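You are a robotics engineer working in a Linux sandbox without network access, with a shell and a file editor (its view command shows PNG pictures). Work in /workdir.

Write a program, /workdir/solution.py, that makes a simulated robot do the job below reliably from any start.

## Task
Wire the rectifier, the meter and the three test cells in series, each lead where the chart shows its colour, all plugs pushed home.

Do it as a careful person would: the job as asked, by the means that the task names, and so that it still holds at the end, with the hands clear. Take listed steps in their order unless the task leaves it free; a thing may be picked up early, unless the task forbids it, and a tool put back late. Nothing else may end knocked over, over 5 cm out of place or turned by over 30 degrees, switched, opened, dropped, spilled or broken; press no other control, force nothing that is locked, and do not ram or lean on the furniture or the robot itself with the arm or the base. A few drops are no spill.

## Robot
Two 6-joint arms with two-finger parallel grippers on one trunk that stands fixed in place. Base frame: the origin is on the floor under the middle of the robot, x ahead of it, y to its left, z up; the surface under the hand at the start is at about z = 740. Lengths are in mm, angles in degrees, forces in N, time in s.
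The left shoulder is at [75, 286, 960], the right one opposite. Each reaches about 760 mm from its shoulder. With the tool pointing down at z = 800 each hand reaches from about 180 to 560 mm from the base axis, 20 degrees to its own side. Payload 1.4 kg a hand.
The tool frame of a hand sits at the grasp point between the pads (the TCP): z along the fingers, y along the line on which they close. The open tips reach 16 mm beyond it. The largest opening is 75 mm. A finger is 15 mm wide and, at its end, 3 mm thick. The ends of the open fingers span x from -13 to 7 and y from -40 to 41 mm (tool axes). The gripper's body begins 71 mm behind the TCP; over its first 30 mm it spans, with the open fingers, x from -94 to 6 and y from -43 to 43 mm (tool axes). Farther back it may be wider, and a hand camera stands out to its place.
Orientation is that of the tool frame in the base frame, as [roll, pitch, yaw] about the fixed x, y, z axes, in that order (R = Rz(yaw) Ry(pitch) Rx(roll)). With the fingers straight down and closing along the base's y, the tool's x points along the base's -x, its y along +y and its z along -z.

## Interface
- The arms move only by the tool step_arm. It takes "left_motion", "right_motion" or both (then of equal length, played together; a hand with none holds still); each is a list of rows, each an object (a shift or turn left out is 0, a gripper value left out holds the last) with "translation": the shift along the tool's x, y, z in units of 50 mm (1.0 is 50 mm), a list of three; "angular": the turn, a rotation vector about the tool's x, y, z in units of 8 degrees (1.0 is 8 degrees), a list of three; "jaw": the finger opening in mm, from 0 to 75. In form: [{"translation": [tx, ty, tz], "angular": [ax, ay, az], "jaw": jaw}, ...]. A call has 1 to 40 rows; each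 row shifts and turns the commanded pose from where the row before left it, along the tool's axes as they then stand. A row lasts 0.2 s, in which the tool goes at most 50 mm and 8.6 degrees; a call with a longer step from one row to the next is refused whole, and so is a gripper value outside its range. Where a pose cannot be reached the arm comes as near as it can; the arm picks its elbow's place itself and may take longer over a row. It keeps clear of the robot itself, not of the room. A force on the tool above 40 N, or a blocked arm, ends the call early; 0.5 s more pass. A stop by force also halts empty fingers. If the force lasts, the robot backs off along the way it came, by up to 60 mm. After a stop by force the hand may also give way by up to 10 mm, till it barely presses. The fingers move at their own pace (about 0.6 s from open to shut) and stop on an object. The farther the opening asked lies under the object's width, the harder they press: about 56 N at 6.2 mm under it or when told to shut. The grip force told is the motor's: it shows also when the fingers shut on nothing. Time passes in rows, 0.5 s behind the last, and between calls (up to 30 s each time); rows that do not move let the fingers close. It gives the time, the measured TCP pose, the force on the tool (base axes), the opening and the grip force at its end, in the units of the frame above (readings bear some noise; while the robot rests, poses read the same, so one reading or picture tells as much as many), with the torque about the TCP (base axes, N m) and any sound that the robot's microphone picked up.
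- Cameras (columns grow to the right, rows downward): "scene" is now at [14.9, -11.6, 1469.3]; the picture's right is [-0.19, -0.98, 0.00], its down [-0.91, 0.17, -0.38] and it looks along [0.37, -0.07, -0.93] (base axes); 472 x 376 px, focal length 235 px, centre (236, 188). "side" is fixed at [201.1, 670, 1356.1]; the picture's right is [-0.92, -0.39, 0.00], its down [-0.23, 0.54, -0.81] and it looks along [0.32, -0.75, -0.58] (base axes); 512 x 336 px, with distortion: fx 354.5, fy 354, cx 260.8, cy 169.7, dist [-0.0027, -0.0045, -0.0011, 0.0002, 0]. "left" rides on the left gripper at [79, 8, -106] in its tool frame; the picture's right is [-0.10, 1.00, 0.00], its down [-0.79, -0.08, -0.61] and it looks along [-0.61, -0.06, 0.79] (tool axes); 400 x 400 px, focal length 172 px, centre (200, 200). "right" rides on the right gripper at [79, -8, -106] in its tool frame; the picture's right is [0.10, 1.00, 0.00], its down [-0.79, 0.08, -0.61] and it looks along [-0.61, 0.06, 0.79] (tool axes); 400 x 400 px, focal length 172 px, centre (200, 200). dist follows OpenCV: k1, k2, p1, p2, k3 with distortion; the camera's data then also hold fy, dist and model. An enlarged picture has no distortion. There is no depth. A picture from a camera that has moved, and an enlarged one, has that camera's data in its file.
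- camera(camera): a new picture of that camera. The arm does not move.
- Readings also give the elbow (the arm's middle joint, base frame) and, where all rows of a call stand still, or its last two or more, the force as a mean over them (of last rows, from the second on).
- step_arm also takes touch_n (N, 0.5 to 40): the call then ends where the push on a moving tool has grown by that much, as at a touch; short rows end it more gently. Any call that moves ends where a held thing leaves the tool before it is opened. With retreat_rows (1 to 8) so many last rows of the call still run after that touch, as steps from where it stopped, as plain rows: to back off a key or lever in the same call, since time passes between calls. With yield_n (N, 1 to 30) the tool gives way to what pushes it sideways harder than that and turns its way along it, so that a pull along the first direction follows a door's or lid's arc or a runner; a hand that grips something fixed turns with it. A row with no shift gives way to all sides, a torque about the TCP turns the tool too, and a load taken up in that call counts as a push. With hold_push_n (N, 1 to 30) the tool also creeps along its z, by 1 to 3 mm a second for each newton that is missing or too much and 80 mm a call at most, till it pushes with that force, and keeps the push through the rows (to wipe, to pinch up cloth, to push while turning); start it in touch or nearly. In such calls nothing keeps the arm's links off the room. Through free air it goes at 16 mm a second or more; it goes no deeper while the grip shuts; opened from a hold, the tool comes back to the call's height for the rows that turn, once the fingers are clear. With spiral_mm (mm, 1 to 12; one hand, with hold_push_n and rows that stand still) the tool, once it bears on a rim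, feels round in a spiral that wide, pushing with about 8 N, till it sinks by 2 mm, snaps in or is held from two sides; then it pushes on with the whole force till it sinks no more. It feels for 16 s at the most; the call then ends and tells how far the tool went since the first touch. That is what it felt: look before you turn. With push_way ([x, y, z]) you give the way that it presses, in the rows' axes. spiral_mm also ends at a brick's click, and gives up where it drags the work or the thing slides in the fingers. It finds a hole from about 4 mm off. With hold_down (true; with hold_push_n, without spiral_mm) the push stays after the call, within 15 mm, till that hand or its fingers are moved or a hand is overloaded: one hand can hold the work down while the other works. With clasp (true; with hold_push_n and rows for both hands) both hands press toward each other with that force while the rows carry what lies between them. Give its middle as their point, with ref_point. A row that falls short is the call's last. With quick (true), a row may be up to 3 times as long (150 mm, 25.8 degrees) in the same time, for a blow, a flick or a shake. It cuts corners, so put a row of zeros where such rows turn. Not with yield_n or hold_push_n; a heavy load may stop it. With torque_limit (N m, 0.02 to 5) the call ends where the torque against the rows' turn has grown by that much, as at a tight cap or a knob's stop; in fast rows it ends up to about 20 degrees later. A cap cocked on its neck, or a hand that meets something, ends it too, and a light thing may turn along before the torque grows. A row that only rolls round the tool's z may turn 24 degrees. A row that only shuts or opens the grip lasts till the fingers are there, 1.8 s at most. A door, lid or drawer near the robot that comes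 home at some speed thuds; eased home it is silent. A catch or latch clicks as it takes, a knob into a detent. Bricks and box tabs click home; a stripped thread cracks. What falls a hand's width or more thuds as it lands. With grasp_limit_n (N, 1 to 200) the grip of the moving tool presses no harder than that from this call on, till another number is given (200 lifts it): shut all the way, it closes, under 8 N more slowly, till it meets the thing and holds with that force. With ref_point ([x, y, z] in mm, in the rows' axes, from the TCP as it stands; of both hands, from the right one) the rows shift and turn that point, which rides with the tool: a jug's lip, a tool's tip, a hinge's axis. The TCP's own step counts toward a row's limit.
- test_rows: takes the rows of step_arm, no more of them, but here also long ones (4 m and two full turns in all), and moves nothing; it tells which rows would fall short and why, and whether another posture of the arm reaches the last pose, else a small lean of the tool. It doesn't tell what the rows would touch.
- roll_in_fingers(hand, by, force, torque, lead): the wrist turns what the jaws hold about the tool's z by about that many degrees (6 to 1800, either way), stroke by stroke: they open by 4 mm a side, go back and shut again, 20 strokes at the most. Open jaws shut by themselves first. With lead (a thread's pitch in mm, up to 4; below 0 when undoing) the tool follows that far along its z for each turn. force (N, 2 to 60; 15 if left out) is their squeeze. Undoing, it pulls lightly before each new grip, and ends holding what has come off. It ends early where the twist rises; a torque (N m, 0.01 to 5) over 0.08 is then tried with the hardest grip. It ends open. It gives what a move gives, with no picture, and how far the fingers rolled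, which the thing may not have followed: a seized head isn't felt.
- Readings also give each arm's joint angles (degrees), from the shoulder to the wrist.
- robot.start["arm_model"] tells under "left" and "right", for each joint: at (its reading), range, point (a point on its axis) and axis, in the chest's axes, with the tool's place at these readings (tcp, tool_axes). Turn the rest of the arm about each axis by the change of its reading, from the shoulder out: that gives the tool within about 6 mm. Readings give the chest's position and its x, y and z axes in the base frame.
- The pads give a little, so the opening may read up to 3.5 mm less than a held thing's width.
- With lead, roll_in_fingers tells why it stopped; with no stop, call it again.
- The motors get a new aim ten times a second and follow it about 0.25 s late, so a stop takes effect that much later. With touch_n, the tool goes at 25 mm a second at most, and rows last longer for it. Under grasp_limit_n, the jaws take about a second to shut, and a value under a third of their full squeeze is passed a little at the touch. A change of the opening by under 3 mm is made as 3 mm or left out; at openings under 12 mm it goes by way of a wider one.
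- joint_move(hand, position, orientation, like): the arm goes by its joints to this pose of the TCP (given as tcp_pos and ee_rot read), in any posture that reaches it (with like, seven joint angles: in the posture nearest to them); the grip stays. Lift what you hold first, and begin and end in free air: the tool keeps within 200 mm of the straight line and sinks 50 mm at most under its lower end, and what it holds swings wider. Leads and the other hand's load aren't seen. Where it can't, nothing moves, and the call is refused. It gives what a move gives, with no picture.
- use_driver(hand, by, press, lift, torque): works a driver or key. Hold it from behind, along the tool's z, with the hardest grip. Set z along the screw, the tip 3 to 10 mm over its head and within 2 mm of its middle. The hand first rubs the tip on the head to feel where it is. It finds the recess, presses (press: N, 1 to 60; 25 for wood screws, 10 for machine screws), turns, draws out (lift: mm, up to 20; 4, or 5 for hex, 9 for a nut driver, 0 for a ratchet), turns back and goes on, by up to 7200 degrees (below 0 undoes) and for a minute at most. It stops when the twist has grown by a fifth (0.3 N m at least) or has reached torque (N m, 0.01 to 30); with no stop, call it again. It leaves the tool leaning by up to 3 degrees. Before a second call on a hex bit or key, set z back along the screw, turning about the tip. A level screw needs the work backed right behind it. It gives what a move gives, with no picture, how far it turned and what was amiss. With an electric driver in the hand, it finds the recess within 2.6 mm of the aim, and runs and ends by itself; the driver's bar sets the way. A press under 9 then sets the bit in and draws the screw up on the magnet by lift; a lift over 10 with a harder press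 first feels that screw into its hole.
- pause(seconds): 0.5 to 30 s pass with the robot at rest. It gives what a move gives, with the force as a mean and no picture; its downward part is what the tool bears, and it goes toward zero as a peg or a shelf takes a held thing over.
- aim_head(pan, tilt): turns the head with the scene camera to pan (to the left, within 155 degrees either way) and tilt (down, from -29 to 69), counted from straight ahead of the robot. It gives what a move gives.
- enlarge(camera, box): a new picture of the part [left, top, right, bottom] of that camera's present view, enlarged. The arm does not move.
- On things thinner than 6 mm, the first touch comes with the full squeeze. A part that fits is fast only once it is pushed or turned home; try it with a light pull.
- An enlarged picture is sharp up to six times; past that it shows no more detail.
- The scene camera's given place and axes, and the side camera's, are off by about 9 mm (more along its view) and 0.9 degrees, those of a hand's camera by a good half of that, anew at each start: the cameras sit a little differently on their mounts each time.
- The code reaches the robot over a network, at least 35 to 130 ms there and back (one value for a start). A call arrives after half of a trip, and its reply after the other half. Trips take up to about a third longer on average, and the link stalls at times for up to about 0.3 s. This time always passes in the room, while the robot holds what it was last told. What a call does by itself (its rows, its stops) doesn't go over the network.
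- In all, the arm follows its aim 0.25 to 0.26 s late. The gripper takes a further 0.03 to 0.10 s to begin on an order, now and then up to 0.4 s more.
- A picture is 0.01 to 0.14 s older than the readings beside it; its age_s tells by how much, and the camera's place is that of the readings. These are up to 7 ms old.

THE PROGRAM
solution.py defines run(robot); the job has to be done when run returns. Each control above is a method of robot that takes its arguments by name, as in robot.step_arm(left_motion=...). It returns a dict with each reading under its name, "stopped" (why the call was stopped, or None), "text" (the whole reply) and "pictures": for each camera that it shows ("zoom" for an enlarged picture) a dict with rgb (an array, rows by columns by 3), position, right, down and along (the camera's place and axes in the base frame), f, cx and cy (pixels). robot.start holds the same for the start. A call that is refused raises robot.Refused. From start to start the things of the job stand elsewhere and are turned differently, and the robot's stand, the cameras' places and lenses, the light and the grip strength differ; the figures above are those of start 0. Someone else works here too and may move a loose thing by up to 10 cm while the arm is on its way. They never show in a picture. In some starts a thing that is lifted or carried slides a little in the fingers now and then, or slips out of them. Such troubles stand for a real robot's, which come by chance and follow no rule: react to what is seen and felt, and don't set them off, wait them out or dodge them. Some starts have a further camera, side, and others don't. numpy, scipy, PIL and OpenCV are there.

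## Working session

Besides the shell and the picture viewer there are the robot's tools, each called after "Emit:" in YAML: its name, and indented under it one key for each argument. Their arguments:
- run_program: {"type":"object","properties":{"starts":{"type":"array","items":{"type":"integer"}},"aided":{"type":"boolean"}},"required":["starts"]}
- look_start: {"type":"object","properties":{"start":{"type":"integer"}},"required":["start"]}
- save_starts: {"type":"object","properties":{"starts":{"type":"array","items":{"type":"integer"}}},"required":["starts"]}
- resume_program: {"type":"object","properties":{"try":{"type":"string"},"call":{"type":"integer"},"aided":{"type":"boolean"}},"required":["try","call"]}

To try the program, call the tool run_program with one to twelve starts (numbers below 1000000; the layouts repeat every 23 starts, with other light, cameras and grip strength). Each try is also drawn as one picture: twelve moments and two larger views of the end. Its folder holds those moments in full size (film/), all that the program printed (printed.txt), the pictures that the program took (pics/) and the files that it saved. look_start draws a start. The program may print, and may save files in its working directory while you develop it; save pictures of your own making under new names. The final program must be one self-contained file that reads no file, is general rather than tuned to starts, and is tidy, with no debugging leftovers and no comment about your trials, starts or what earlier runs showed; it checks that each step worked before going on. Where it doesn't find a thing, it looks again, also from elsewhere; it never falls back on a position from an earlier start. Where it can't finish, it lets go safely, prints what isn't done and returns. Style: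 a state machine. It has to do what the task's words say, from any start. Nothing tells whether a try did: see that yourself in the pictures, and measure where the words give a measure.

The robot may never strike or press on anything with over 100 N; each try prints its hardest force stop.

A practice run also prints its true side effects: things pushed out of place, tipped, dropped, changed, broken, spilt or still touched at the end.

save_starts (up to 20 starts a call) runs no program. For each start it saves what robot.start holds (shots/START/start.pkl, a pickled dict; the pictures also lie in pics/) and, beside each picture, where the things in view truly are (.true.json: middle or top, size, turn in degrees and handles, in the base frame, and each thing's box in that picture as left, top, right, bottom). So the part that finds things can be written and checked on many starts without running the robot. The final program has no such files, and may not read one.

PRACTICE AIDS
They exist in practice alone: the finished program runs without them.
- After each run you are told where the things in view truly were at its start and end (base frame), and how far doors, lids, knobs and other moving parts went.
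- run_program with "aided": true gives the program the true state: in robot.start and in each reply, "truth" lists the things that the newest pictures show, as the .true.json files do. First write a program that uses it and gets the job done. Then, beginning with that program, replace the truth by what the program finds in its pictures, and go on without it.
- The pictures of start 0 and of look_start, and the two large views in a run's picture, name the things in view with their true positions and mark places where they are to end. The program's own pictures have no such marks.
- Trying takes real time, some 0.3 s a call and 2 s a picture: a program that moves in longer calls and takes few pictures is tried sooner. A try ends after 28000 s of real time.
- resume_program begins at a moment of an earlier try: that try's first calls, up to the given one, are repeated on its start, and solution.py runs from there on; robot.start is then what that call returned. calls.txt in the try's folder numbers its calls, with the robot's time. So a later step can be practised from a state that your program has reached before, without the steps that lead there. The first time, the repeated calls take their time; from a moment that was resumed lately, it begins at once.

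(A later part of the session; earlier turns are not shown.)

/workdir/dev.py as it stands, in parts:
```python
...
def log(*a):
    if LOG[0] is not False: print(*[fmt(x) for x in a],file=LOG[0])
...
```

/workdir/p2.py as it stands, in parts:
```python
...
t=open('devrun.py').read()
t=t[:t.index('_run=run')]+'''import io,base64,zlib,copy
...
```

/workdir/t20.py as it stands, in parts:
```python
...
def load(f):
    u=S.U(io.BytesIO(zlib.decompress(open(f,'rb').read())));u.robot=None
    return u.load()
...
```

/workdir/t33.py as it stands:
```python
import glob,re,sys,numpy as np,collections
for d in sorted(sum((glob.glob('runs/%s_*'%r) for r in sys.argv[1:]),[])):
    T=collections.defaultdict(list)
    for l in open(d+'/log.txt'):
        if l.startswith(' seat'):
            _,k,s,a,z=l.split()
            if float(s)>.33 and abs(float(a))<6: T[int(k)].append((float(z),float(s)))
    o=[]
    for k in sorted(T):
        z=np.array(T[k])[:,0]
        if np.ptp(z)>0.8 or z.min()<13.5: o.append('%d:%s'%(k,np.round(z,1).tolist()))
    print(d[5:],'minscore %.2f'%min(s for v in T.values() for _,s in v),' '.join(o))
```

Emit:
run_program:
  starts: [86,87,88,89,90,91,92,93,94,95,96,97]
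  aided: true

```text
start 86: the program ran to its end; ended at 991 s after 630 calls; force stops 0; side effects: none; picture: runs/031_start86/film.png
truly, at the start (base frame, mm): red lead middle [380.0, -56.0, 743.0]; red plug middle [467.0, -35.0, 746.0], turned -103.0 degrees; red plug middle [449.0, -113.0, 746.0], turned -103.0 degrees; yellow lead middle [334.0, 97.0, 744.0]; yellow plug middle [400.0, 156.0, 746.0], turned -74.0 degrees; yellow plug middle [423.0, 82.0, 746.0], turned -75.0 degrees; green lead middle [395.0, -355.0, 743.0]; green plug middle [484.0, -347.0, 746.0], turned -111.0 degrees; green plug middle [455.0, -421.0, 746.0], turned -111.0 degrees; blue lead middle [345.0, -186.0, 743.0]; blue plug middle [432.0, -166.0, 746.0], turned -105.0 degrees; blue plug middle [413.0, -244.0, 746.0], turned -103.0 degrees; black lead middle [322.0, -162.0, 743.0]; black plug middle [465.0, -526.0, 746.0], turned -91.0 degrees; black plug middle [482.0, 189.0, 746.0], turned -91.0 degrees
truly, at the end (base frame, mm): red lead middle [454.0, 60.0, 766.0]; red plug middle [530.0, 115.0, 780.0], turned -90.0 degrees; red plug middle [530.0, 10.0, 780.0], turned -90.0 degrees; yellow lead middle [453.0, -105.0, 770.0]; yellow plug middle [530.0, -50.0, 780.0], turned -90.0 degrees; yellow plug middle [530.0, -160.0, 780.0], turned -90.0 degrees; green lead middle [451.0, -260.0, 770.0]; green plug middle [530.0, -220.0, 780.0], turned -90.0 degrees; green plug middle [530.0, -300.0, 780.0], turned -90.0 degrees; blue lead middle [452.0, -397.0, 766.0]; blue plug middle [530.0, -360.0, 780.0], turned -90.0 degrees; blue plug middle [530.0, -440.0, 780.0], turned -91.0 degrees; black lead middle [356.0, -161.0, 749.0]; black plug middle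 [530.0, -500.0, 780.0], turned -90.0 degrees; black plug middle [530.0, 185.0, 780.0], turned -90.0 degrees
All plugs are home, as the chart shows them.

start 87: the program ran to its end; ended at 937 s after 607 calls; force stops 0; side effects: none; picture: runs/031_start87/film.png
truly, at the start (base frame, mm): red lead middle [261.0, -2.0, 743.0]; red plug middle [308.0, 72.0, 746.0], turned -59.0 degrees; red plug middle [350.0, 7.0, 746.0], turned -59.0 degrees; yellow lead middle [315.0, 138.0, 743.0]; yellow plug middle [378.0, 202.0, 746.0], turned -71.0 degrees; yellow plug middle [404.0, 126.0, 746.0], turned -71.0 degrees; green lead middle [309.0, -318.0, 743.0]; green plug middle [364.0, -247.0, 746.0], turned -64.0 degrees; green plug middle [399.0, -319.0, 746.0], turned -64.0 degrees; blue lead middle [285.0, -82.0, 743.0]; blue plug middle [374.0, -67.0, 746.0], turned -107.0 degrees; blue plug middle [349.0, -142.0, 746.0], turned -104.0 degrees; black lead middle [214.0, -9.0, 685.0]; black plug middle [319.0, -376.0, 746.0], turned -113.0 degrees; black plug middle [391.0, 332.0, 746.0], turned -74.0 degrees
truly, at the end (base frame, mm): red lead middle [404.0, 160.0, 766.0]; red plug middle [480.0, 215.0, 780.0], turned -89.0 degrees; red plug middle [480.0, 110.0, 780.0], turned -90.0 degrees; yellow lead middle [403.0, -5.0, 770.0]; yellow plug middle [480.0, 50.0, 780.0], turned -90.0 degrees; yellow plug middle [480.0, -60.0, 780.0], turned -90.0 degrees; green lead middle [401.0, -160.0, 769.0]; green plug middle [480.0, -120.0, 780.0], turned -90.0 degrees; green plug middle [480.0, -200.0, 780.0], turned -90.0 degrees; blue lead middle [402.0, -300.0, 768.0]; blue plug middle [480.0, -260.0, 780.0], turned -90.0 degrees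; blue plug middle [480.0, -340.0, 780.0], turned -90.0 degrees; black lead middle [300.0, -57.0, 750.0]; black plug middle [480.0, -400.0, 780.0], turned -90.0 degrees; black plug middle [480.0, 285.0, 780.0], turned -90.0 degrees
All plugs are home, as the chart shows them.

start 88: the program ran to its end; ended at 933 s after 598 calls; force stops 0; side effects: none; picture: runs/031_start88/film.png
truly, at the start (base frame, mm): red lead middle [304.0, 77.0, 746.0]; red plug middle [365.0, 143.0, 746.0], turned -68.0 degrees; red plug middle [392.0, 68.0, 746.0], turned -69.0 degrees; yellow lead middle [380.0, 181.0, 743.0]; yellow plug middle [454.0, 211.0, 746.0], turned -85.0 degrees; yellow plug middle [461.0, 131.0, 746.0], turned -85.0 degrees; green lead middle [352.0, -252.0, 743.0]; green plug middle [427.0, -203.0, 746.0], turned -84.0 degrees; green plug middle [436.0, -283.0, 746.0], turned -84.0 degrees; blue lead middle [310.0, -105.0, 746.0]; blue plug middle [395.0, -82.0, 746.0], turned -103.0 degrees; blue plug middle [383.0, -158.0, 746.0], turned -100.0 degrees; black lead middle [318.0, 18.0, 742.0]; black plug middle [478.0, -334.0, 746.0], turned -88.0 degrees; black plug middle [451.0, 381.0, 746.0], turned -88.0 degrees
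truly, at the end (base frame, mm): red lead middle [453.0, 212.0, 769.0]; red plug middle [530.0, 265.0, 780.0], turned -90.0 degrees; red plug middle [530.0, 160.0, 780.0], turned -90.0 degrees; yellow lead middle [455.0, 57.0, 770.0]; yellow plug middle [530.0, 100.0, 780.0], turned -90.0 degrees; yellow plug middle [530.0, -10.0, 780.0], turned -90.0 degrees; green lead middle [451.0, -111.0, 770.0]; green plug middle [530.0, -70.0, 780.0], turned -90.0 degrees; green plug middle [530.0, -150.0, 780.0], turned -90.0 degrees; blue lead middle [451.0, -250.0, 769.0]; blue plug middle [530.0, -210.0, 780.0], turned -90.0 degrees; blue plug middle [530.0, -290.0, 780.0], turned -90.0 degrees; black lead middle [354.0, 11.0, 749.0]; black plug middle [530.0, -350.0, 780.0], turned -90.0 degrees; black plug middle [530.0, 335.0, 780.0], turned -90.0 degrees
All plugs are home, as the chart shows them.

start 89: the program ran to its end; ended at 1086 s after 650 calls; force stops 0; side effects: none; picture: runs/031_start89/film.png
truly, at the start (base frame, mm): red lead middle [378.0, -70.0, 743.0]; red plug middle [468.0, -70.0, 746.0], turned -116.0 degrees; red plug middle [432.0, -141.0, 746.0], turned -116.0 degrees; yellow lead middle [391.0, 19.0, 743.0]; yellow plug middle [473.0, 52.0, 746.0], turned -94.0 degrees; yellow plug middle [468.0, -27.0, 746.0], turned -94.0 degrees; green lead middle [362.0, -408.0, 743.0]; green plug middle [451.0, -415.0, 746.0], turned -121.0 degrees; green plug middle [410.0, -484.0, 746.0], turned -121.0 degrees; blue lead middle [376.0, -302.0, 743.0]; blue plug middle [425.0, -227.0, 746.0], turned -60.0 degrees; blue plug middle [465.0, -296.0, 746.0], turned -60.0 degrees; black lead middle [315.0, -165.0, 742.0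]; black plug middle [446.0, -528.0, 746.0], turned -92.0 degrees; black plug middle [478.0, 186.0, 746.0], turned -93.0 degrees
truly, at the end (base frame, mm): red lead middle [452.0, 62.0, 772.0]; red plug middle [530.0, 115.0, 780.0], turned -90.0 degrees; red plug middle [530.0, 10.0, 780.0], turned -90.0 degrees; yellow lead middle [456.0, -106.0, 762.0]; yellow plug middle [530.0, -50.0, 780.0], turned -90.0 degrees; yellow plug middle [530.0, -160.0, 780.0], turned -90.0 degrees; green lead middle [451.0, -260.0, 769.0]; green plug middle [530.0, -220.0, 780.0], turned -90.0 degrees; green plug middle [530.0, -300.0, 780.0], turned -90.0 degrees; blue lead middle [452.0, -402.0, 765.0]; blue plug middle [530.0, -360.0, 780.0], turned -91.0 degrees; blue plug middle [530.0, -440.0, 780.0], turned -90.0 degrees; black lead middle [353.0, -162.0, 749.0]; black plug middle [530.0, -500.0, 780.0], turned -90.0 degrees; black plug middle [530.0, 185.0, 780.0], turned -90.0 degrees
All plugs are home, as the chart shows them.

start 90: the program ran to its end; ended at 1022 s after 692 calls; force stops 0; side effects: none; picture: runs/031_start90/film.png
truly, at the start (base frame, mm): red lead middle [388.0, -34.0, 743.0]; red plug middle [477.0, -22.0, 746.0], turned -109.0 degrees; red plug middle [451.0, -98.0, 746.0], turned -109.0 degrees; yellow lead middle [375.0, 85.0, 743.0]; yellow plug middle [463.0, 98.0, 746.0], turned -108.0 degrees; yellow plug middle [438.0, 22.0, 746.0], turned -108.0 degrees; green lead middle [401.0, -465.0, 743.0]; green plug middle [469.0, -407.0, 746.0], turned -77.0 degrees; green plug middle [488.0, -485.0, 746.0], turned -77.0 degrees; blue lead middle [285.0, -212.0, 745.0]; blue plug middle [372.0, -202.0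, 746.0], turned -111.0 degrees; blue plug middle [349.0, -277.0, 746.0], turned -111.0 degrees; black lead middle [281.0, -194.0, 737.0]; black plug middle [460.0, -536.0, 746.0], turned -85.0 degrees; black plug middle [398.0, 175.0, 746.0], turned -85.0 degrees
truly, at the end (base frame, mm): red lead middle [452.0, 62.0, 775.0]; red plug middle [530.0, 115.0, 780.0], turned -90.0 degrees; red plug middle [530.0, 10.0, 780.0], turned -90.0 degrees; yellow lead middle [457.0, -105.0, 761.0]; yellow plug middle [530.0, -50.0, 780.0], turned -90.0 degrees; yellow plug middle [530.0, -160.0, 780.0], turned -90.0 degrees; green lead middle [452.0, -261.0, 766.0]; green plug middle [530.0, -220.0, 780.0], turned -90.0 degrees; green plug middle [530.0, -300.0, 780.0], turned -90.0 degrees; blue lead middle [454.0, -396.0, 762.0]; blue plug middle [530.0, -360.0, 780.0], turned -90.0 degrees; blue plug middle [530.0, -440.0, 780.0], turned -90.0 degrees; black lead middle [411.0, -173.0, 750.0]; black plug middle [530.0, -500.0, 780.0], turned -90.0 degrees; black plug middle [530.0, 185.0, 780.0], turned -90.0 degrees
All plugs are home, as the chart shows them.

start 91: the program ran to its end; ended at 947 s after 553 calls; force stops 0; side effects: none; picture: runs/031_start91/film.png
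truly, at the start (base frame, mm): red lead middle [346.0, 41.0, 743.0]; red plug middle [395.0, 116.0, 746.0], turned -60.0 degrees; red plug middle [435.0, 47.0, 746.0], turned -60.0 degrees; yellow lead middle [354.0, 257.0, 743.0]; yellow plug middle [441.0, 277.0, 746.0], turned -103.0 degrees; yellow plug middle [423.0, 199.0, 746.0], turned -103.0 degrees; green lead middle [320.0, -280.0, 743.0]; green plug middle [404.0, -248.0, 746.0], turned -95.0 degrees; green plug middle [396.0, -328.0, 746.0], turned -95.0 degrees; blue lead middle [246.0, -95.0, 746.0]; blue plug middle [314.0, -33.0, 746.0], turned -72.0 degrees; blue plug middle [332.0, -110.0, 746.0], turned -72.0 degrees; black lead middle [279.0, -44.0, 742.0]; black plug middle [444.0, -393.0, 746.0], turned -87.0 degrees; black plug middle [407.0, 321.0, 746.0], turned -87.0 degrees
truly, at the end (base frame, mm): red lead middle [403.0, 212.0, 769.0]; red plug middle [480.0, 265.0, 780.0], turned -90.0 degrees; red plug middle [480.0, 160.0, 780.0], turned -90.0 degrees; yellow lead middle [403.0, 45.0, 770.0]; yellow plug middle [480.0, 100.0, 780.0], turned -90.0 degrees; yellow plug middle [480.0, -10.0, 780.0], turned -90.0 degrees; green lead middle [402.0, -110.0, 768.0]; green plug middle [480.0, -70.0, 780.0], turned -90.0 degrees; green plug middle [480.0, -150.0, 780.0], turned -90.0 degrees; blue lead middle [401.0, -251.0, 769.0]; blue plug middle [480.0, -210.0, 780.0], turned -90.0 degrees; blue plug middle [480.0, -290.0, 780.0], turned -90.0 degrees; black lead middle [314.0, -20.0, 749.0]; black plug middle [480.0, -350.0, 780.0], turned -90.0 degrees; black plug middle [480.0, 335.0, 780.0], turned -90.0 degrees
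All plugs are home, as the chart shows them.

start 92: the program ran to its end; ended at 926 s after 601 calls; force stops 0; side effects: none; picture: runs/031_start92/film.png
truly, at the start (base frame, mm): red lead middle [322.0, 43.0, 743.0]; red plug middle [408.0, 66.0, 746.0], turned -101.0 degrees; red plug middle [392.0, -12.0, 746.0], turned -101.0 degrees; yellow lead middle [328.0, 192.0, 743.0]; yellow plug middle [413.0, 220.0, 746.0], turned -98.0 degrees; yellow plug middle [401.0, 141.0, 746.0], turned -98.0 degrees; green lead middle [252.0, -296.0, 743.0]; green plug middle [310.0, -228.0, 746.0], turned -66.0 degrees; green plug middle [342.0, -301.0, 746.0], turned -66.0 degrees; blue lead middle [344.0, -92.0, 743.0]; blue plug middle [426.0, -57.0, 746.0], turned -94.0 degrees; blue plug middle [422.0, -137.0, 746.0], turned -94.0 degrees; black lead middle [200.0, -76.0, 633.0]; black plug middle [313.0, -400.0, 746.0], turned -117.0 degrees; black plug middle [301.0, 259.0, 746.0], turned -56.0 degrees
truly, at the end (base frame, mm): red lead middle [404.0, 160.0, 765.0]; red plug middle [480.0, 215.0, 780.0], turned -90.0 degrees; red plug middle [480.0, 110.0, 780.0], turned -90.0 degrees; yellow lead middle [403.0, -5.0, 769.0]; yellow plug middle [480.0, 50.0, 780.0], turned -90.0 degrees; yellow plug middle [480.0, -60.0, 780.0], turned -90.0 degrees; green lead middle [402.0, -160.0, 769.0]; green plug middle [480.0, -120.0, 780.0], turned -90.0 degrees; green plug middle [480.0, -200.0, 780.0], turned -90.0 degrees; blue lead middle [402.0, -302.0, 766.0]; blue plug middle [480.0, -260.0, 780.0], turned -90.0 degrees; blue plug middle [480.0, -340.0, 780.0], turned -90.0 degrees; black lead middle [326.0, -48.0, 753.0];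 black plug middle [480.0, -400.0, 780.0], turned -90.0 degrees; black plug middle [480.0, 285.0, 780.0], turned -90.0 degrees
All plugs are home, as the chart shows them.

start 93: the program ran to its end; ended at 1001 s after 611 calls; force stops 0; side effects: none; picture: runs/031_start93/film.png
truly, at the start (base frame, mm): red lead middle [348.0, 6.0, 743.0]; red plug middle [438.0, 2.0, 746.0], turned -119.0 degrees; red plug middle [399.0, -68.0, 746.0], turned -119.0 degrees; yellow lead middle [351.0, 142.0, 743.0]; yellow plug middle [440.0, 152.0, 746.0], turned -110.0 degrees; yellow plug middle [412.0, 76.0, 746.0], turned -110.0 degrees; green lead middle [271.0, -402.0, 743.0]; green plug middle [322.0, -329.0, 746.0], turned -61.0 degrees; green plug middle [361.0, -399.0, 746.0], turned -62.0 degrees; blue lead middle [307.0, -232.0, 743.0]; blue plug middle [389.0, -196.0, 746.0], turned -93.0 degrees; blue plug middle [385.0, -276.0, 746.0], turned -93.0 degrees; black lead middle [185.0, -68.0, 620.0]; black plug middle [253.0, -425.0, 746.0], turned -131.0 degrees; black plug middle [291.0, 266.0, 746.0], turned -61.0 degrees
truly, at the end (base frame, mm): red lead middle [403.0, 113.0, 770.0]; red plug middle [480.0, 165.0, 780.0], turned -90.0 degrees; red plug middle [480.0, 60.0, 780.0], turned -90.0 degrees; yellow lead middle [404.0, -53.0, 767.0]; yellow plug middle [480.0, 0.0, 780.0], turned -90.0 degrees; yellow plug middle [480.0, -110.0, 780.0], turned -90.0 degrees; green lead middle [401.0, -209.0, 771.0]; green plug middle [480.0, -170.0, 780.0], turned -90.0 degrees; green plug middle [480.0, -250.0, 780.0], turned -90.0 degrees; blue lead middle [401.0, -350.0, 768.0]; blue plug middle [480.0, -310.0, 780.0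], turned -90.0 degrees; blue plug middle [480.0, -390.0, 780.0], turned -90.0 degrees; black lead middle [297.0, -99.0, 753.0]; black plug middle [480.0, -450.0, 780.0], turned -90.0 degrees; black plug middle [480.0, 235.0, 780.0], turned -90.0 degrees
All plugs are home, as the chart shows them.

start 94: the program ran to its end; ended at 1000 s after 590 calls; force stops 0; side effects: none; picture: runs/031_start94/film.png
truly, at the start (base frame, mm): red lead middle [351.0, -31.0, 743.0]; red plug middle [431.0, 8.0, 746.0], turned -91.0 degrees; red plug middle [430.0, -72.0, 746.0], turned -91.0 degrees; yellow lead middle [365.0, 240.0, 743.0]; yellow plug middle [453.0, 228.0, 746.0], turned -124.0 degrees; yellow plug middle [408.0, 161.0, 746.0], turned -124.0 degrees; green lead middle [315.0, -311.0, 743.0]; green plug middle [369.0, -240.0, 746.0], turned -64.0 degrees; green plug middle [404.0, -312.0, 746.0], turned -64.0 degrees; blue lead middle [351.0, -130.0, 743.0]; blue plug middle [439.0, -114.0, 746.0], turned -106.0 degrees; blue plug middle [416.0, -191.0, 746.0], turned -106.0 degrees; black lead middle [262.0, -24.0, 662.0]; black plug middle [391.0, -368.0, 746.0], turned -109.0 degrees; black plug middle [386.0, 323.0, 746.0], turned -69.0 degrees
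truly, at the end (base frame, mm): red lead middle [452.0, 163.0, 772.0]; red plug middle [530.0, 215.0, 780.0], turned -90.0 degrees; red plug middle [530.0, 110.0, 780.0], turned -90.0 degrees; yellow lead middle [453.0, -4.0, 770.0]; yellow plug middle [530.0, 50.0, 780.0], turned -90.0 degrees; yellow plug middle [530.0, -60.0, 780.0], turned -90.0 degrees; green lead middle [453.0, -160.0, 765.0]; green plug middle [530.0, -120.0, 780.0], turned -90.0 degrees; green plug middle [530.0, -200.0, 780.0], turned -90.0 degrees; blue lead middle [452.0, -302.0, 767.0]; blue plug middle [530.0, -260.0, 780.0], turned -90.0 degrees; blue plug middle [530.0, -340.0, 780.0], turned -90.0 degrees; black lead middle [412.0, -2.0, 772.0]; black plug middle [529.0, -400.0, 780.0], turned -90.0 degrees; black plug middle [529.0, 285.0, 780.0], turned -90.0 degrees
All plugs are home, as the chart shows them.

start 95: the program ran to its end; ended at 1047 s after 673 calls; force stops 0; side effects: none; picture: runs/031_start95/film.png
truly, at the start (base frame, mm): red lead middle [379.0, 87.0, 744.0]; red plug middle [467.0, 110.0, 746.0], turned -102.0 degrees; red plug middle [449.0, 31.0, 746.0], turned -102.0 degrees; yellow lead middle [392.0, 104.0, 743.0]; yellow plug middle [471.0, 146.0, 746.0], turned -89.0 degrees; yellow plug middle [473.0, 66.0, 746.0], turned -88.0 degrees; green lead middle [317.0, -331.0, 743.0]; green plug middle [385.0, -273.0, 746.0], turned -76.0 degrees; green plug middle [404.0, -351.0, 746.0], turned -76.0 degrees; blue lead middle [375.0, -173.0, 743.0]; blue plug middle [460.0, -142.0, 746.0], turned -97.0 degrees; blue plug middle [450.0, -222.0, 746.0], turned -97.0 degrees; black lead middle [243.0, -67.0, 634.0];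 black plug middle [376.0, -386.0, 746.0], turned -104.0 degrees; black plug middle [324.0, 283.0, 746.0], turned -61.0 degrees
truly, at the end (base frame, mm): red lead middle [453.0, 113.0, 770.0]; red plug middle [530.0, 165.0, 780.0], turned -90.0 degrees; red plug middle [530.0, 60.0, 780.0], turned -90.0 degrees; yellow lead middle [454.0, -55.0, 769.0]; yellow plug middle [530.0, 0.0, 780.0], turned -90.0 degrees; yellow plug middle [530.0, -110.0, 780.0], turned -90.0 degrees; green lead middle [452.0, -210.0, 768.0]; green plug middle [530.0, -170.0, 780.0], turned -90.0 degrees; green plug middle [530.0, -250.0, 780.0], turned -90.0 degrees; blue lead middle [452.0, -350.0, 767.0]; blue plug middle [530.0, -310.0, 780.0], turned -90.0 degrees; blue plug middle [530.0, -390.0, 780.0], turned -90.0 degrees; black lead middle [369.0, -127.0, 752.0]; black plug middle [530.0, -450.0, 780.0], turned -90.0 degrees; black plug middle [530.0, 235.0, 780.0], turned -90.0 degrees
All plugs are home, as the chart shows them.

start 96: the program ran to its end; ended at 983 s after 596 calls; force stops 0; side effects: none; picture: runs/031_start96/film.png
truly, at the start (base frame, mm): red lead middle [387.0, -90.0, 743.0]; red plug middle [459.0, -38.0, 746.0], turned -81.0 degrees; red plug middle [472.0, -117.0, 746.0], turned -81.0 degrees; yellow lead middle [381.0, 100.0, 743.0]; yellow plug middle [470.0, 104.0, 746.0], turned -114.0 degrees; yellow plug middle [438.0, 31.0, 746.0], turned -114.0 degrees; green lead middle [327.0, -380.0, 743.0]; green plug middle [416.0, -373.0, 746.0], turned -112.0 degrees; green plug middle [386.0, -447.0, 746.0], turned -112.0 degrees; blue lead middle [390.0, -278.0, 743.0]; blue plug middle [466.0, -231.0,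 746.0], turned -85.0 degrees; blue plug middle [474.0, -311.0, 746.0], turned -85.0 degrees; black lead middle [249.0, -138.0, 633.0]; black plug middle [361.0, -463.0, 746.0], turned -117.0 degrees; black plug middle [353.0, 194.0, 746.0], turned -58.0 degrees
truly, at the end (base frame, mm): red lead middle [453.0, 63.0, 769.0]; red plug middle [530.0, 115.0, 780.0], turned -90.0 degrees; red plug middle [530.0, 10.0, 780.0], turned -90.0 degrees; yellow lead middle [455.0, -107.0, 766.0]; yellow plug middle [530.0, -50.0, 780.0], turned -89.0 degrees; yellow plug middle [530.0, -160.0, 780.0], turned -90.0 degrees; green lead middle [451.0, -260.0, 770.0]; green plug middle [530.0, -220.0, 780.0], turned -90.0 degrees; green plug middle [530.0, -300.0, 780.0], turned -90.0 degrees; blue lead middle [452.0, -397.0, 766.0]; blue plug middle [530.0, -360.0, 780.0], turned -90.0 degrees; blue plug middle [530.0, -440.0, 780.0], turned -90.0 degrees; black lead middle [348.0, -153.0, 753.0]; black plug middle [530.0, -500.0, 780.0], turned -89.0 degrees; black plug middle [530.0, 185.0, 780.0], turned -90.0 degrees
All plugs are home, as the chart shows them.

start 97: the program ran to its end; ended at 1082 s after 658 calls; force stops 0; side effects: none; picture: runs/031_start97/film.png
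truly, at the start (base frame, mm): red lead middle [339.0, -12.0, 743.0]; red plug middle [426.0, 8.0, 746.0], turned -103.0 degrees; red plug middle [408.0, -70.0, 746.0], turned -103.0 degrees; yellow lead middle [373.0, 115.0, 743.0]; yellow plug middle [453.0, 131.0, 746.0], turned -102.0 degrees; yellow plug middle [448.0, 110.0, 746.0], turned -65.0 degrees; green lead middle [382.0, -380.0, 743.0]; green plug middle [468.0, -355.0, 746.0], turned -101.0 degrees; green plug middle [453.0, -434.0, 746.0], turned -101.0 degrees; blue lead middle [340.0, -242.0, 743.0]; blue plug middle [412.0, -189.0, 746.0], turned -80.0 degrees; blue plug middle [426.0, -268.0, 746.0], turned -80.0 degrees; black lead middle [307.0, -129.0, 742.0]; black plug middle [425.0, -497.0, 746.0], turned -95.0 degrees; black plug middle [482.0, 215.0, 746.0], turned -95.0 degrees
truly, at the end (base frame, mm): red lead middle [454.0, 112.0, 766.0]; red plug middle [530.0, 165.0, 780.0], turned -90.0 degrees; red plug middle [530.0, 60.0, 780.0], turned -90.0 degrees; yellow lead middle [453.0, -55.0, 770.0]; yellow plug middle [530.0, 0.0, 780.0], turned -90.0 degrees; yellow plug middle [530.0, -110.0, 780.0], turned -90.0 degrees; green lead middle [452.0, -210.0, 769.0]; green plug middle [530.0, -170.0, 780.0], turned -90.0 degrees; green plug middle [530.0, -250.0, 780.0], turned -90.0 degrees; blue lead middle [451.0, -350.0, 769.0]; blue plug middle [530.0, -310.0, 780.0], turned -90.0 degrees; blue plug middle [530.0, -390.0, 780.0], turned -90.0 degrees; black lead middle [352.0, -122.0, 749.0]; black plug middle [530.0, -450.0, 780.0], turned -90.0 degrees; black plug middle [530.0, 235.0, 780.0], turned -90.0 degrees
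All plugs are home, as the chart shows them.
```

```bash
cd /workdir && cp -r src src_v031 && for d in runs/031_start*; do echo "$d $(grep -c '^plan' $d/log.txt) plans; $(grep -E '^(TROUBLE|Trace)' $d/log.txt | tr '\n' ';' | cut -c1-400)"; done; python3 - <<'EOF'
import re,glob,numpy as np
np.set_printoptions(precision=1,suppress=True,linewidth=200)
T={'touch':[],'rest':[],'put':[]}
for f in sorted(glob.glob('runs/031_*/log.txt')):
    for l in open(f):
        m=re.match(r' (touch|rest|put) .*force (\S+)',l)
        if m: T[m[1]].append(float(m[2]))
for k,v in T.items(): print(k,len(v),np.percentile(v,[0,10,50,90,99,100]))
EOF
grep -h "fit_grip" runs/031_*/log.txt | awk '{for(i=1;i<=NF;i++) if($i=="score") print $(i+1)}' | sort -n | head -8 | tr '\n' ' '; grep -h "^chart" runs/031_*/log.txt | cut -c1-160; python3 t33.py 031 2>&1 | tail -30
```

```text
runs/031_start86 13 plans; 
runs/031_start87 12 plans; 
runs/031_start88 12 plans; 
runs/031_start89 13 plans; 
runs/031_start90 15 plans; TROUBLE CARRY the left arm cannot reach [ 516.    7. 1070.];TROUBLE CARRY the left arm cannot reach [ 516.   35. 1070.];
runs/031_start91 12 plans; 
runs/031_start92 12 plans; 
runs/031_start93 12 plans; 
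runs/031_start94 12 plans; 
runs/031_start95 11 plans; 
runs/031_start96 14 plans; TROUBLE LINE_UP the yellow plug sits badly in the fingers;
runs/031_start97 12 plans; TROUBLE REGRIP the left hand does not get round the yellow plug;
touch 439 [-1.9  0.8  3.6  8.4 14.5 23.1]
rest 150 [-5.1 -1.8  0.2  1.5  3.1  5.1]
put 28 [0.  0.6 1.6 4.6 6.2 6.3]
0.61 0.61 0.63 0.63 0.64 0.64 0.65 0.65 chart 0.81 [1. 1. 1. 1. 1. 1. 1. 1. 1. 1.] 0.00 [4 0 0 1 1 2 2 3 3 4]
chart 0.84 [1. 1. 1. 1. 1. 1. 1. 1. 1. 1.] 0.00 [4 0 0 1 1 2 2 3 3 4]
chart 0.85 [0.94 1.   1.   1.   1.   1.   1.   1.   1.   1.  ] 0.06 [4 0 0 1 1 2 2 3 3 4]
chart 0.86 [1. 1. 1. 1. 1. 1. 1. 1. 1. 1.] 0.00 [4 0 0 1 1 2 2 3 3 4]
chart 0.83 [1. 1. 1. 1. 1. 1. 1. 1. 1. 1.] 0.00 [4 0 0 1 1 2 2 3 3 4]
chart 0.76 [1. 1. 1. 1. 1. 1. 1. 1. 1. 1.] 0.00 [4 0 0 1 1 2 2 3 3 4]
chart 0.82 [1. 1. 1. 1. 1. 1. 1. 1. 1. 1.] 0.00 [4 0 0 1 1 2 2 3 3 4]
chart 0.80 [1. 1. 1. 1. 1. 1. 1. 1. 1. 1.] 0.00 [4 0 0 1 1 2 2 3 3 4]
chart 0.79 [1. 1. 1. 1. 1. 1. 1. 1. 1. 1.] 0.00 [4 0 0 1 1 2 2 3 3 4]
chart 0.87 [1. 1. 1. 1. 1. 1. 1. 1. 1. 1.] 0.00 [4 0 0 1 1 2 2 3 3 4]
chart 0.87 [1. 1. 1. 1. 1. 1. 1. 1. 1. 1.] 0.00 [4 0 0 1 1 2 2 3 3 4]
chart 0.85 [1. 1. 1. 1. 1. 1. 1. 1. 1. 1.] 0.00 [4 0 0 1 1 2 2 3 3 4]
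031_start86 minscore 0.76 
031_start87 minscore 0.78 
031_start88 minscore 0.78 
031_start89 minscore 0.77 
031_start90 minscore 0.78 
031_start91 minscore 0.81 
031_start92 minscore 0.81 
031_start93 minscore 0.78 
031_start94 minscore 0.71 
031_start95 minscore 0.70 
031_start96 minscore 0.77 
031_start97 minscore 0.77 
```

View /workdir/runs/031_start94/film.png

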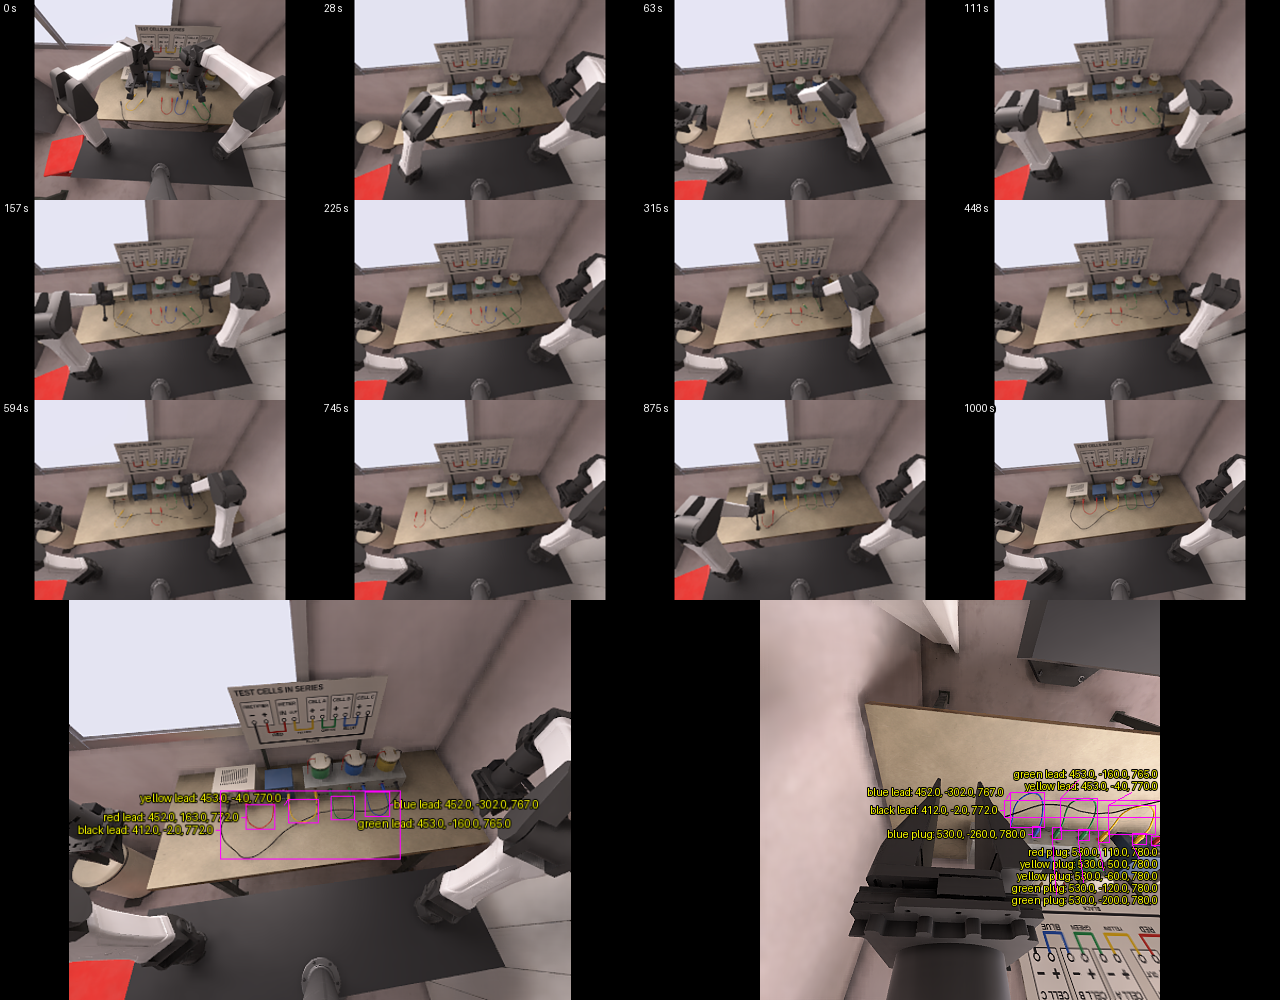

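```bash
cd /workdir && python3 - <<'EOF'
import pickle,glob
for d in ['runs/031_start94','runs/029_start81','runs/031_start92','runs/031_start96']:
    D,model,tr=pickle.load(open(d+'/dump.pkl','rb'))
    out=[];last=None
    for n,x in enumerate(D):
        if x[0]=='view':
            ps=sorted([(t['centre'][1],t['centre'][0],t['centre'][2]) for t in x[5] if t['name']=='black plug'])
            s=[(p[1],p[0]) for p in ps if p[2]>775 and p[1]>470]
            if s and s!=last: out.append((n,x[1],x[4][0],s));last=s
    print(d,out[:30])
print([t for t in x[5] if 'plug' in t['name']][0])
EOF
grep -E "^(plan|TROUBLE| push| probe| seat [09] |  !!|== (SURVEY|LET_GO))" runs/031_start94/log.txt | cut -c1-170 | head -70
```

```text
runs/031_start94 [(23, 'near', 'black', [(502.0, 285.0)]), (24, 'grip', 'black', [(530.0, 285.0)]), (25, 'near', 'black', [(504.0, -401.0), (530.0, 285.0)]), (26, 'near', 'black', [(503.0, -400.0), (530.0, 285.0)]), (27, 'grip', 'black', [(530.0, 285.0)]), (28, 'near', 'black', [(505.0, -402.0), (530.0, 285.0)]), (29, 'near', 'black', [(505.0, -401.0), (530.0, 285.0)]), (30, 'near', 'black', [(504.0, -399.0), (530.0, 285.0)]), (31, 'refind', 'blue', [(530.0, -400.0), (530.0, 285.0)]), (53, 'refind', 'yellow', [(529.0, -400.0), (529.0, 285.0)])]
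runs/029_start81 [(35, 'grip', 'black', [(480.0, 185.0)]), (40, 'refind', 'red', [(480.0, -500.0), (480.0, 185.0)]), (52, 'refind', 'green', [(479.0, -500.0), (479.0, 185.0)])]
runs/031_start92 [(30, 'grip', 'black', [(480.0, 285.0)]), (34, 'refind', 'blue', [(480.0, -400.0), (480.0, 285.0)])]
runs/031_start96 [(23, 'near', 'black', [(501.0, 184.0)]), (24, 'grip', 'black', [(530.0, 185.0)]), (25, 'near', 'black', [(501.0, -500.0), (530.0, 185.0)]), (26, 'near', 'black', [(501.0, -499.0), (530.0, 185.0)]), (27, 'near', 'black', [(501.0, -500.0), (530.0, 185.0)]), (28, 'refind', 'blue', [(530.0, -500.0), (530.0, 185.0)])]
{'name': 'red plug', 'centre': [530.0, 115.0, 780.0], 'size': [11.0, 11.0, 56.0], 'yaw': -90.0, 'tilt': 90, 'foot_top_z': [774.0, 786.0]}
== SURVEY call 74 real 99 sim 80 snap 19
plan left black [ -37. -159.] 21 -> 0.00 0 rest 0 0 cost 0.00 tilt 38.00 skew 0 jaw 30.00
plan right black [ 652. -154.] -20 -> 685.00 9 rest 0 0 cost 1.14 tilt 38.00 skew 0 jaw 30.00
 probe [ 7.68 -0.68  1.69] 9.80
  !! left ['heard: snap'] None
 push 21.00 [13.19 -1.14  1.39] 9.80 True
 push 21.00 [13.8  -0.34 -0.3 ] 9.80 True
== LET_GO call 121 real 210 sim 150 snap 26
 probe [3.8  0.8  0.02] 9.80
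 probe [7.18 2.29 0.76] 9.80
  !! right ['heard: snap'] None
 push 21.00 [12.27 -0.68 -0.05] 9.80 True
 push 21.00 [14.11  1.08 -0.32] 9.80 True
== LET_GO call 162 real 298 sim 214 snap 33
== SURVEY call 165 real 301 sim 218 snap 33
 seat 0 0.81 -0.37 17.73
 seat 9 0.72 -0.44 17.15
plan right blue [ 398. -107.] -16 -> 735.00 None rest 1 0.00 cost 1.50 tilt 38.00 skew 0 jaw 30.00
== SURVEY call 190 real 349 sim 262 snap 36
 seat 0 0.82 -0.40 17.68
 seat 9 0.80 -0.43 17.14
plan right green [ 598. -141.] 26 -> 485.00 6 rest -1 0.00 cost 15.00 tilt 38.00 skew 0 jaw 30.00
 probe [ 7.   -0.84  0.67] 9.80
 push 21.00 [ 8.3  -0.4   0.05] 9.80 False
  !! right ['heard: snap'] None
 push 23.00 [13.14 -0.85  1.77] 9.80 True
 push 21.00 [13.93 -0.86  0.15] 9.80 True
== LET_GO call 231 real 446 sim 341 snap 42
== SURVEY call 234 real 449 sim 345 snap 42
 seat 0 0.82 -0.35 17.74
 seat 9 0.71 -0.33 17.25
plan right green [390. -87.] 33 -> 405.00 5 rest 0 0 cost 0.00 tilt 38.00 skew 0 jaw 30.00
 probe [ 8.61 -0.3   1.69] 10.20
 push 21.00 [8.61 1.06 0.96] 10.10 False
 push 23.00 [9.76 1.18 0.39] 10.10 False
  !! right ['heard: snap'] None
 push 21.00 [12.65 -0.18  2.42] 9.80 True
 push 21.00 [13.93 -0.41 -0.04] 9.80 True
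== LET_GO call 277 real 525 sim 426 snap 48
== SURVEY call 280 real 528 sim 430 snap 48
 seat 0 0.81 -0.37 17.70
 seat 9 0.80 -0.34 17.20
plan right blue [802. -96.] 3 -> 625.00 8 rest -1 0.00 cost 1.70 tilt 38.00 skew 0 jaw 30.00
 probe [4.29 1.37 0.55] 9.80
 push 21.00 [ 9.32  0.53 -0.09] 9.80 False
 push 23.00 [9.54 0.94 0.89] 9.80 False
  !! right ['heard: snap'] None
 push 21.00 [12.24  0.34  1.34] 9.80 True
 push 21.00 [13.81  0.13 -0.26] 9.80 True
== LET_GO call 326 real 618 sim 524 snap 53
== SURVEY call 329 real 621 sim 528 snap 53
 seat 0 0.82 -0.39 17.71
 seat 9 0.80 -0.37 17.33
plan right blue [528. -87.] 27 -> 545.00 7 rest 0 0 cost 0.23 tilt 38.00 skew 0 jaw 30.00
 probe [ 7.09 -0.03  3.01] 9.80
 push 21.00 [ 8.05 -0.09  1.89] 9.80 False
 push 23.00 [ 8.35 -0.38  1.83] 9.80 False
  !! right ['heard: snap'] None
 push 21.00 [12.79  0.58  1.1 ] 9.80 True
 push 21.00 [13.27  1.33 -0.29] 9.80 True
== LET_GO call 370 real 694 sim 608 snap 58
== SURVEY call 373 real 697 sim 612 snap 58
 seat 0 0.82 -0.37 17.70
 seat 9 0.74 -0.43 17.17
plan left red [ 277. -114.] 0 -> -140.00 None rest 1 0.00 cost 18.70 tilt 38.00 skew 0 jaw 30.00
== SURVEY call 396 real 746 sim 653 snap 61
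 seat 0 0.81 -0.63 17.69
 seat 9 0.80 -0.44 17.10
plan left yellow [ 56. -92.] -33 -> 235.00 3 rest 1 0.00 cost 24.45 tilt 42.00 skew 0 jaw 30.00
 probe [8.53 1.31 2.87] 9.80
```

```bash
cd /workdir && for s in 031_start94 029_start81 031_start92; do for k in 0 9; do echo $s $k $(grep -E "^ seat $k " runs/$s/log.txt | awk '{print $5}'); done; done; python3 - <<'EOF'
import pickle,glob
for d in ['runs/031_start94','runs/029_start81']:
    D,model,tr=pickle.load(open(d+'/dump.pkl','rb'))
    for n,x in enumerate(D):
        if x[0]=='view' and n>22:
            ps=sorted([(t['centre'][1],t['centre'][0],t['yaw'],t['tilt']) for t in x[5] if t['name']=='black plug' and t['centre'][2]>775 and t['centre'][0]>470])
            if ps: print(n,x[1],x[4][0],[p[1] for p in ps],end=' | ')
    print()
EOF
for s in 90 96 97; do echo; echo $s; grep -E -B7 "^TROUBLE" runs/031_start$s/log.txt | cut -c1-200; done
```

```text
031_start94 0 17.73 17.68 17.74 17.70 17.71 17.70 17.69 17.59 17.58 17.58 17.61
031_start94 9 17.15 17.14 17.25 17.20 17.33 17.17 17.10 17.01 17.06 16.98 17.01
029_start81 0 17.34 17.35 17.39 17.33 17.22 17.25 17.25 17.24 17.29 17.25 17.31 17.27 17.24 17.29 17.26
029_start81 9 16.88 16.82 16.91 16.81 16.80 16.87 16.81 16.77 16.73 16.68 16.71 16.70 16.77 16.70 16.67
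031_start92 0 17.13 17.13 17.17 17.11 17.07 17.09 17.10 17.22 17.03 17.05 17.08
031_start92 9 16.86 16.70 16.71 16.67 16.68 16.70 16.65 16.69 16.71 16.66 16.68
23 near black [502.0] | 24 grip black [530.0] | 25 near black [504.0, 530.0] | 26 near black [503.0, 530.0] | 27 grip black [530.0] | 28 near black [505.0, 530.0] | 29 near black [505.0, 530.0] | 30 near black [504.0, 530.0] | 31 refind blue [530.0, 530.0] | 32 refind blue [530.0, 530.0] | 33 refind green [530.0, 530.0] | 34 refind green [530.0, 530.0] | 35 grip green [530.0, 530.0] | 36 near green [530.0, 530.0] | 37 near green [530.0, 530.0] | 38 refind green [530.0, 530.0] | 39 refind green [530.0, 530.0] | 40 grip green [530.0, 530.0] | 41 near green [530.0, 530.0] | 42 near green [530.0, 530.0] | 43 refind blue [530.0, 530.0] | 44 refind blue [530.0, 530.0] | 45 grip blue [530.0, 530.0] | 46 near blue [530.0, 530.0] | 47 refind blue [530.0, 530.0] | 48 refind blue [530.0, 530.0] | 49 grip blue [530.0, 530.0] | 50 near blue [530.0, 530.0] | 51 refind red [530.0, 530.0] | 52 refind red [530.0, 530.0] | 53 refind yellow [529.0, 529.0] | 54 refind yellow [529.0, 529.0] | 55 grip yellow [529.0, 529.0] | 56 near yellow [529.0, 529.0] | 57 refind yellow [529.0, 529.0] | 58 refind yellow [529.0, 529.0] | 59 grip yellow [529.0, 529.0] | 60 near yellow [529.0, 529.0] | 61 grip yellow [529.0, 529.0] | 62 near yellow [529.0, 529.0] | 63 near yellow [529.0, 529.0] | 64 refind red [529.0, 529.0] | 65 refind red [529.0, 529.0] | 66 grip red [529.0, 529.0] | 67 near red [529.0, 529.0] | 68 near red [529.0, 529.0] | 69 refind red [529.0, 529.0] | 70 refind red [529.0, 529.0] | 71 grip red [529.0, 529.0] | 72 near red [529.0, 529.0] | 
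35 grip black [480.0] | 36 near black [480.0] | 37 near black [480.0] | 38 near black [480.0] | 39 near black [480.0] | 40 refind red [480.0, 480.0] | 41 refind red [480.0, 480.0] | 43 refind red [480.0, 480.0] | 44 refind red [480.0, 480.0] | 46 refind blue [480.0, 480.0] | 47 refind blue [480.0, 480.0] | 49 refind yellow [480.0, 480.0] | 50 refind yellow [480.0, 480.0] | 52 refind green [479.0, 479.0] | 53 refind green [479.0, 479.0] | 55 grip green [479.0, 479.0] | 56 near green [479.0, 479.0] | 57 near green [479.0, 479.0] | 58 refind green [479.0, 479.0] | 59 refind green [479.0, 479.0] | 61 grip green [479.0, 479.0] | 62 near green [479.0, 479.0] | 63 refind blue [479.0, 479.0] | 64 refind blue [479.0, 479.0] | 66 grip blue [479.0, 479.0] | 67 near blue [479.0, 479.0] | 68 refind blue [479.0, 479.0] | 69 refind blue [479.0, 479.0] | 71 grip blue [479.0, 479.0] | 72 near blue [479.0, 479.0] | 73 near blue [479.0, 479.0] | 74 near blue [479.0, 479.0] | 75 near blue [479.0, 479.0] | 76 refind red [479.0, 479.0] | 77 refind red [479.0, 479.0] | 79 refind red [479.0, 479.0] | 81 refind red [479.0, 479.0] | 82 refind red [479.0, 479.0] | 84 grip red [479.0, 479.0] | 85 near red [479.0, 479.0] | 86 near red [479.0, 479.0] | 87 refind red [479.0, 479.0] | 88 refind red [479.0, 479.0] | 90 grip red [479.0, 479.0] | 91 near red [479.0, 479.0] | 92 near red [479.0, 479.0] | 93 refind yellow [479.0, 479.0] | 94 refind yellow [479.0, 479.0] | 96 refind yellow [479.0, 479.0] | 97 refind yellow [479.0, 479.0] | 99 grip yellow [479.0, 479.0] | 100 near yellow [479.0, 479.0] | 101 refind yellow [479.0, 479.0] | 102 refind yellow [479.0, 479.0] | 104 grip yellow [479.0, 479.0] | 105 near yellow [479.0, 479.0] | 106 near yellow [479.0, 479.0] | 

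90
 touch -1 above target [-0.88  0.84 -0.39] floor 741.59 force 4.40
  move left [421.53 254.74 755.29] err [-0.8   1.3   2.32] [ 0.16 -0.11 -0.04] sag [-0.33 -0.2   0.12  0.3  -0.48  0.  ] w 29.70
 touch 2 above target [-0.8   1.3   2.32] floor 741.31 force 8.50
  move left [420.73 256.04 757.91] err [0.02 0.01 0.29] [ 0.1 -0.  -0. ] sag [-0.33 -0.2   0.12  0.3  -0.48  0.  ] w 29.80
 rest 0.59 force 1.60
 grip Grip(colour='yellow', tip=array([-24.64,  -0.  ,  37.52]), tilt=np.float64(41.89076127882511)) 9.80
== CARRY call 544 real 958 sim 807 snap 81
TROUBLE CARRY the left arm cannot reach [ 516.    7. 1070.]
--
 touch -1 above target [-1.21  0.21 -0.5 ] floor 741.81 force 3.00
  move left [434.24 324.89 755.61] err [-1.22 -0.28  2.2 ] [-0.17 -0.27 -0.08] sag [-0.11  0.19  0.01  0.12 -0.23  0.01] w 29.80
 touch 2 above target [-1.22 -0.28  2.2 ] floor 741.51 force 6.20
  move left [433.03 324.62 758.11] err [0.01 0.58 0.1 ] [-0.01 -0.1   0.  ] sag [-0.11  0.19  0.01  0.12 -0.23  0.01] w 29.80
 rest 0.40 force 1.00
 grip Grip(colour='yellow', tip=array([-27.01,   0.  ,  35.  ]), tilt=np.float64(37.53051007472728)) 9.80
== CARRY call 562 real 983 sim 827 snap 84
TROUBLE CARRY the left arm cannot reach [ 516.   35. 1070.]

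96
== CARRY call 500 real 996 sim 822 snap 76
  move right [ 517.51 -112.63 1070.  ] err [0.35 0.22 0.31] [-0.32 -0.27  0.2 ] sag [-0.12  0.24 -0.22 -0.1   0.23  0.06] w 9.90
  move right [ 427.46 -159.54  802.  ] err [ 0.22 -1.8   1.38] [-0.32  0.22  0.21] sag [-0.16  0.04  0.16 -0.42  0.14  0.07] w 9.90
== LINE_UP call 503 real 1017 sim 834 snap 76
  move right [ 482.11 -159.59  779.29] err [-0.54 -1.26 -0.57] [-0.28  0.12 -0.02] sag [-0.13  0.15  0.1  -0.43  0.03  0.17] w 9.90
  grip fit [ 1.   0.6  1.  -6.9] 0.66
 fit_grip [ 0.76  0.6  -2.96] tilt 42.70 49.60 score 0.66 | true-est [-3.2  1.5 -0.3] dyaw 1 tilt 83 estpitch -7
TROUBLE LINE_UP the yellow plug sits badly in the fingers

97
== REGRIP call 135 real 234 sim 182 snap 28
  move left [ 515.37 -108.44  792.79] err [-0.44 -1.4   4.28] [-0.02  0.34 -0.16] sag [ 0.1  -0.86  1.09 -0.26 -0.04  0.1 ] w 19.80
  move left [ 515.37 -108.44  792.79] err [ 0.34 -1.58  3.66] [-0.31  0.37  0.05] sag [ 0.03 -0.75  1.15 -0.36 -0.15  0.14] w 19.80
  move left [ 515.37 -108.44  792.79] err [-0.91 -0.84  0.  ] [ 0.26 -0.37 -0.11] sag [-0.01 -0.59  1.06 -0.25 -0.16  0.19] w 19.80
  rebase left [-0.11 -0.71  1.63 -1.5  -0.01 -0.25]
  move left [ 515.37 -108.44  792.79] err [-1.37  2.23 -6.12] [ 0.35 -0.29 -0.34] sag [-0.01 -0.59  1.06 -0.25 -0.16  0.19] w 19.80
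  move left [ 515.37 -108.44  792.79] err [-0.65  2.39 -4.83] [ 0.29 -0.28 -0.19] sag [-0.   -0.68  0.81 -0.08 -0.19  0.22] w 19.80
TROUBLE REGRIP the left hand does not get round the yellow plug
```

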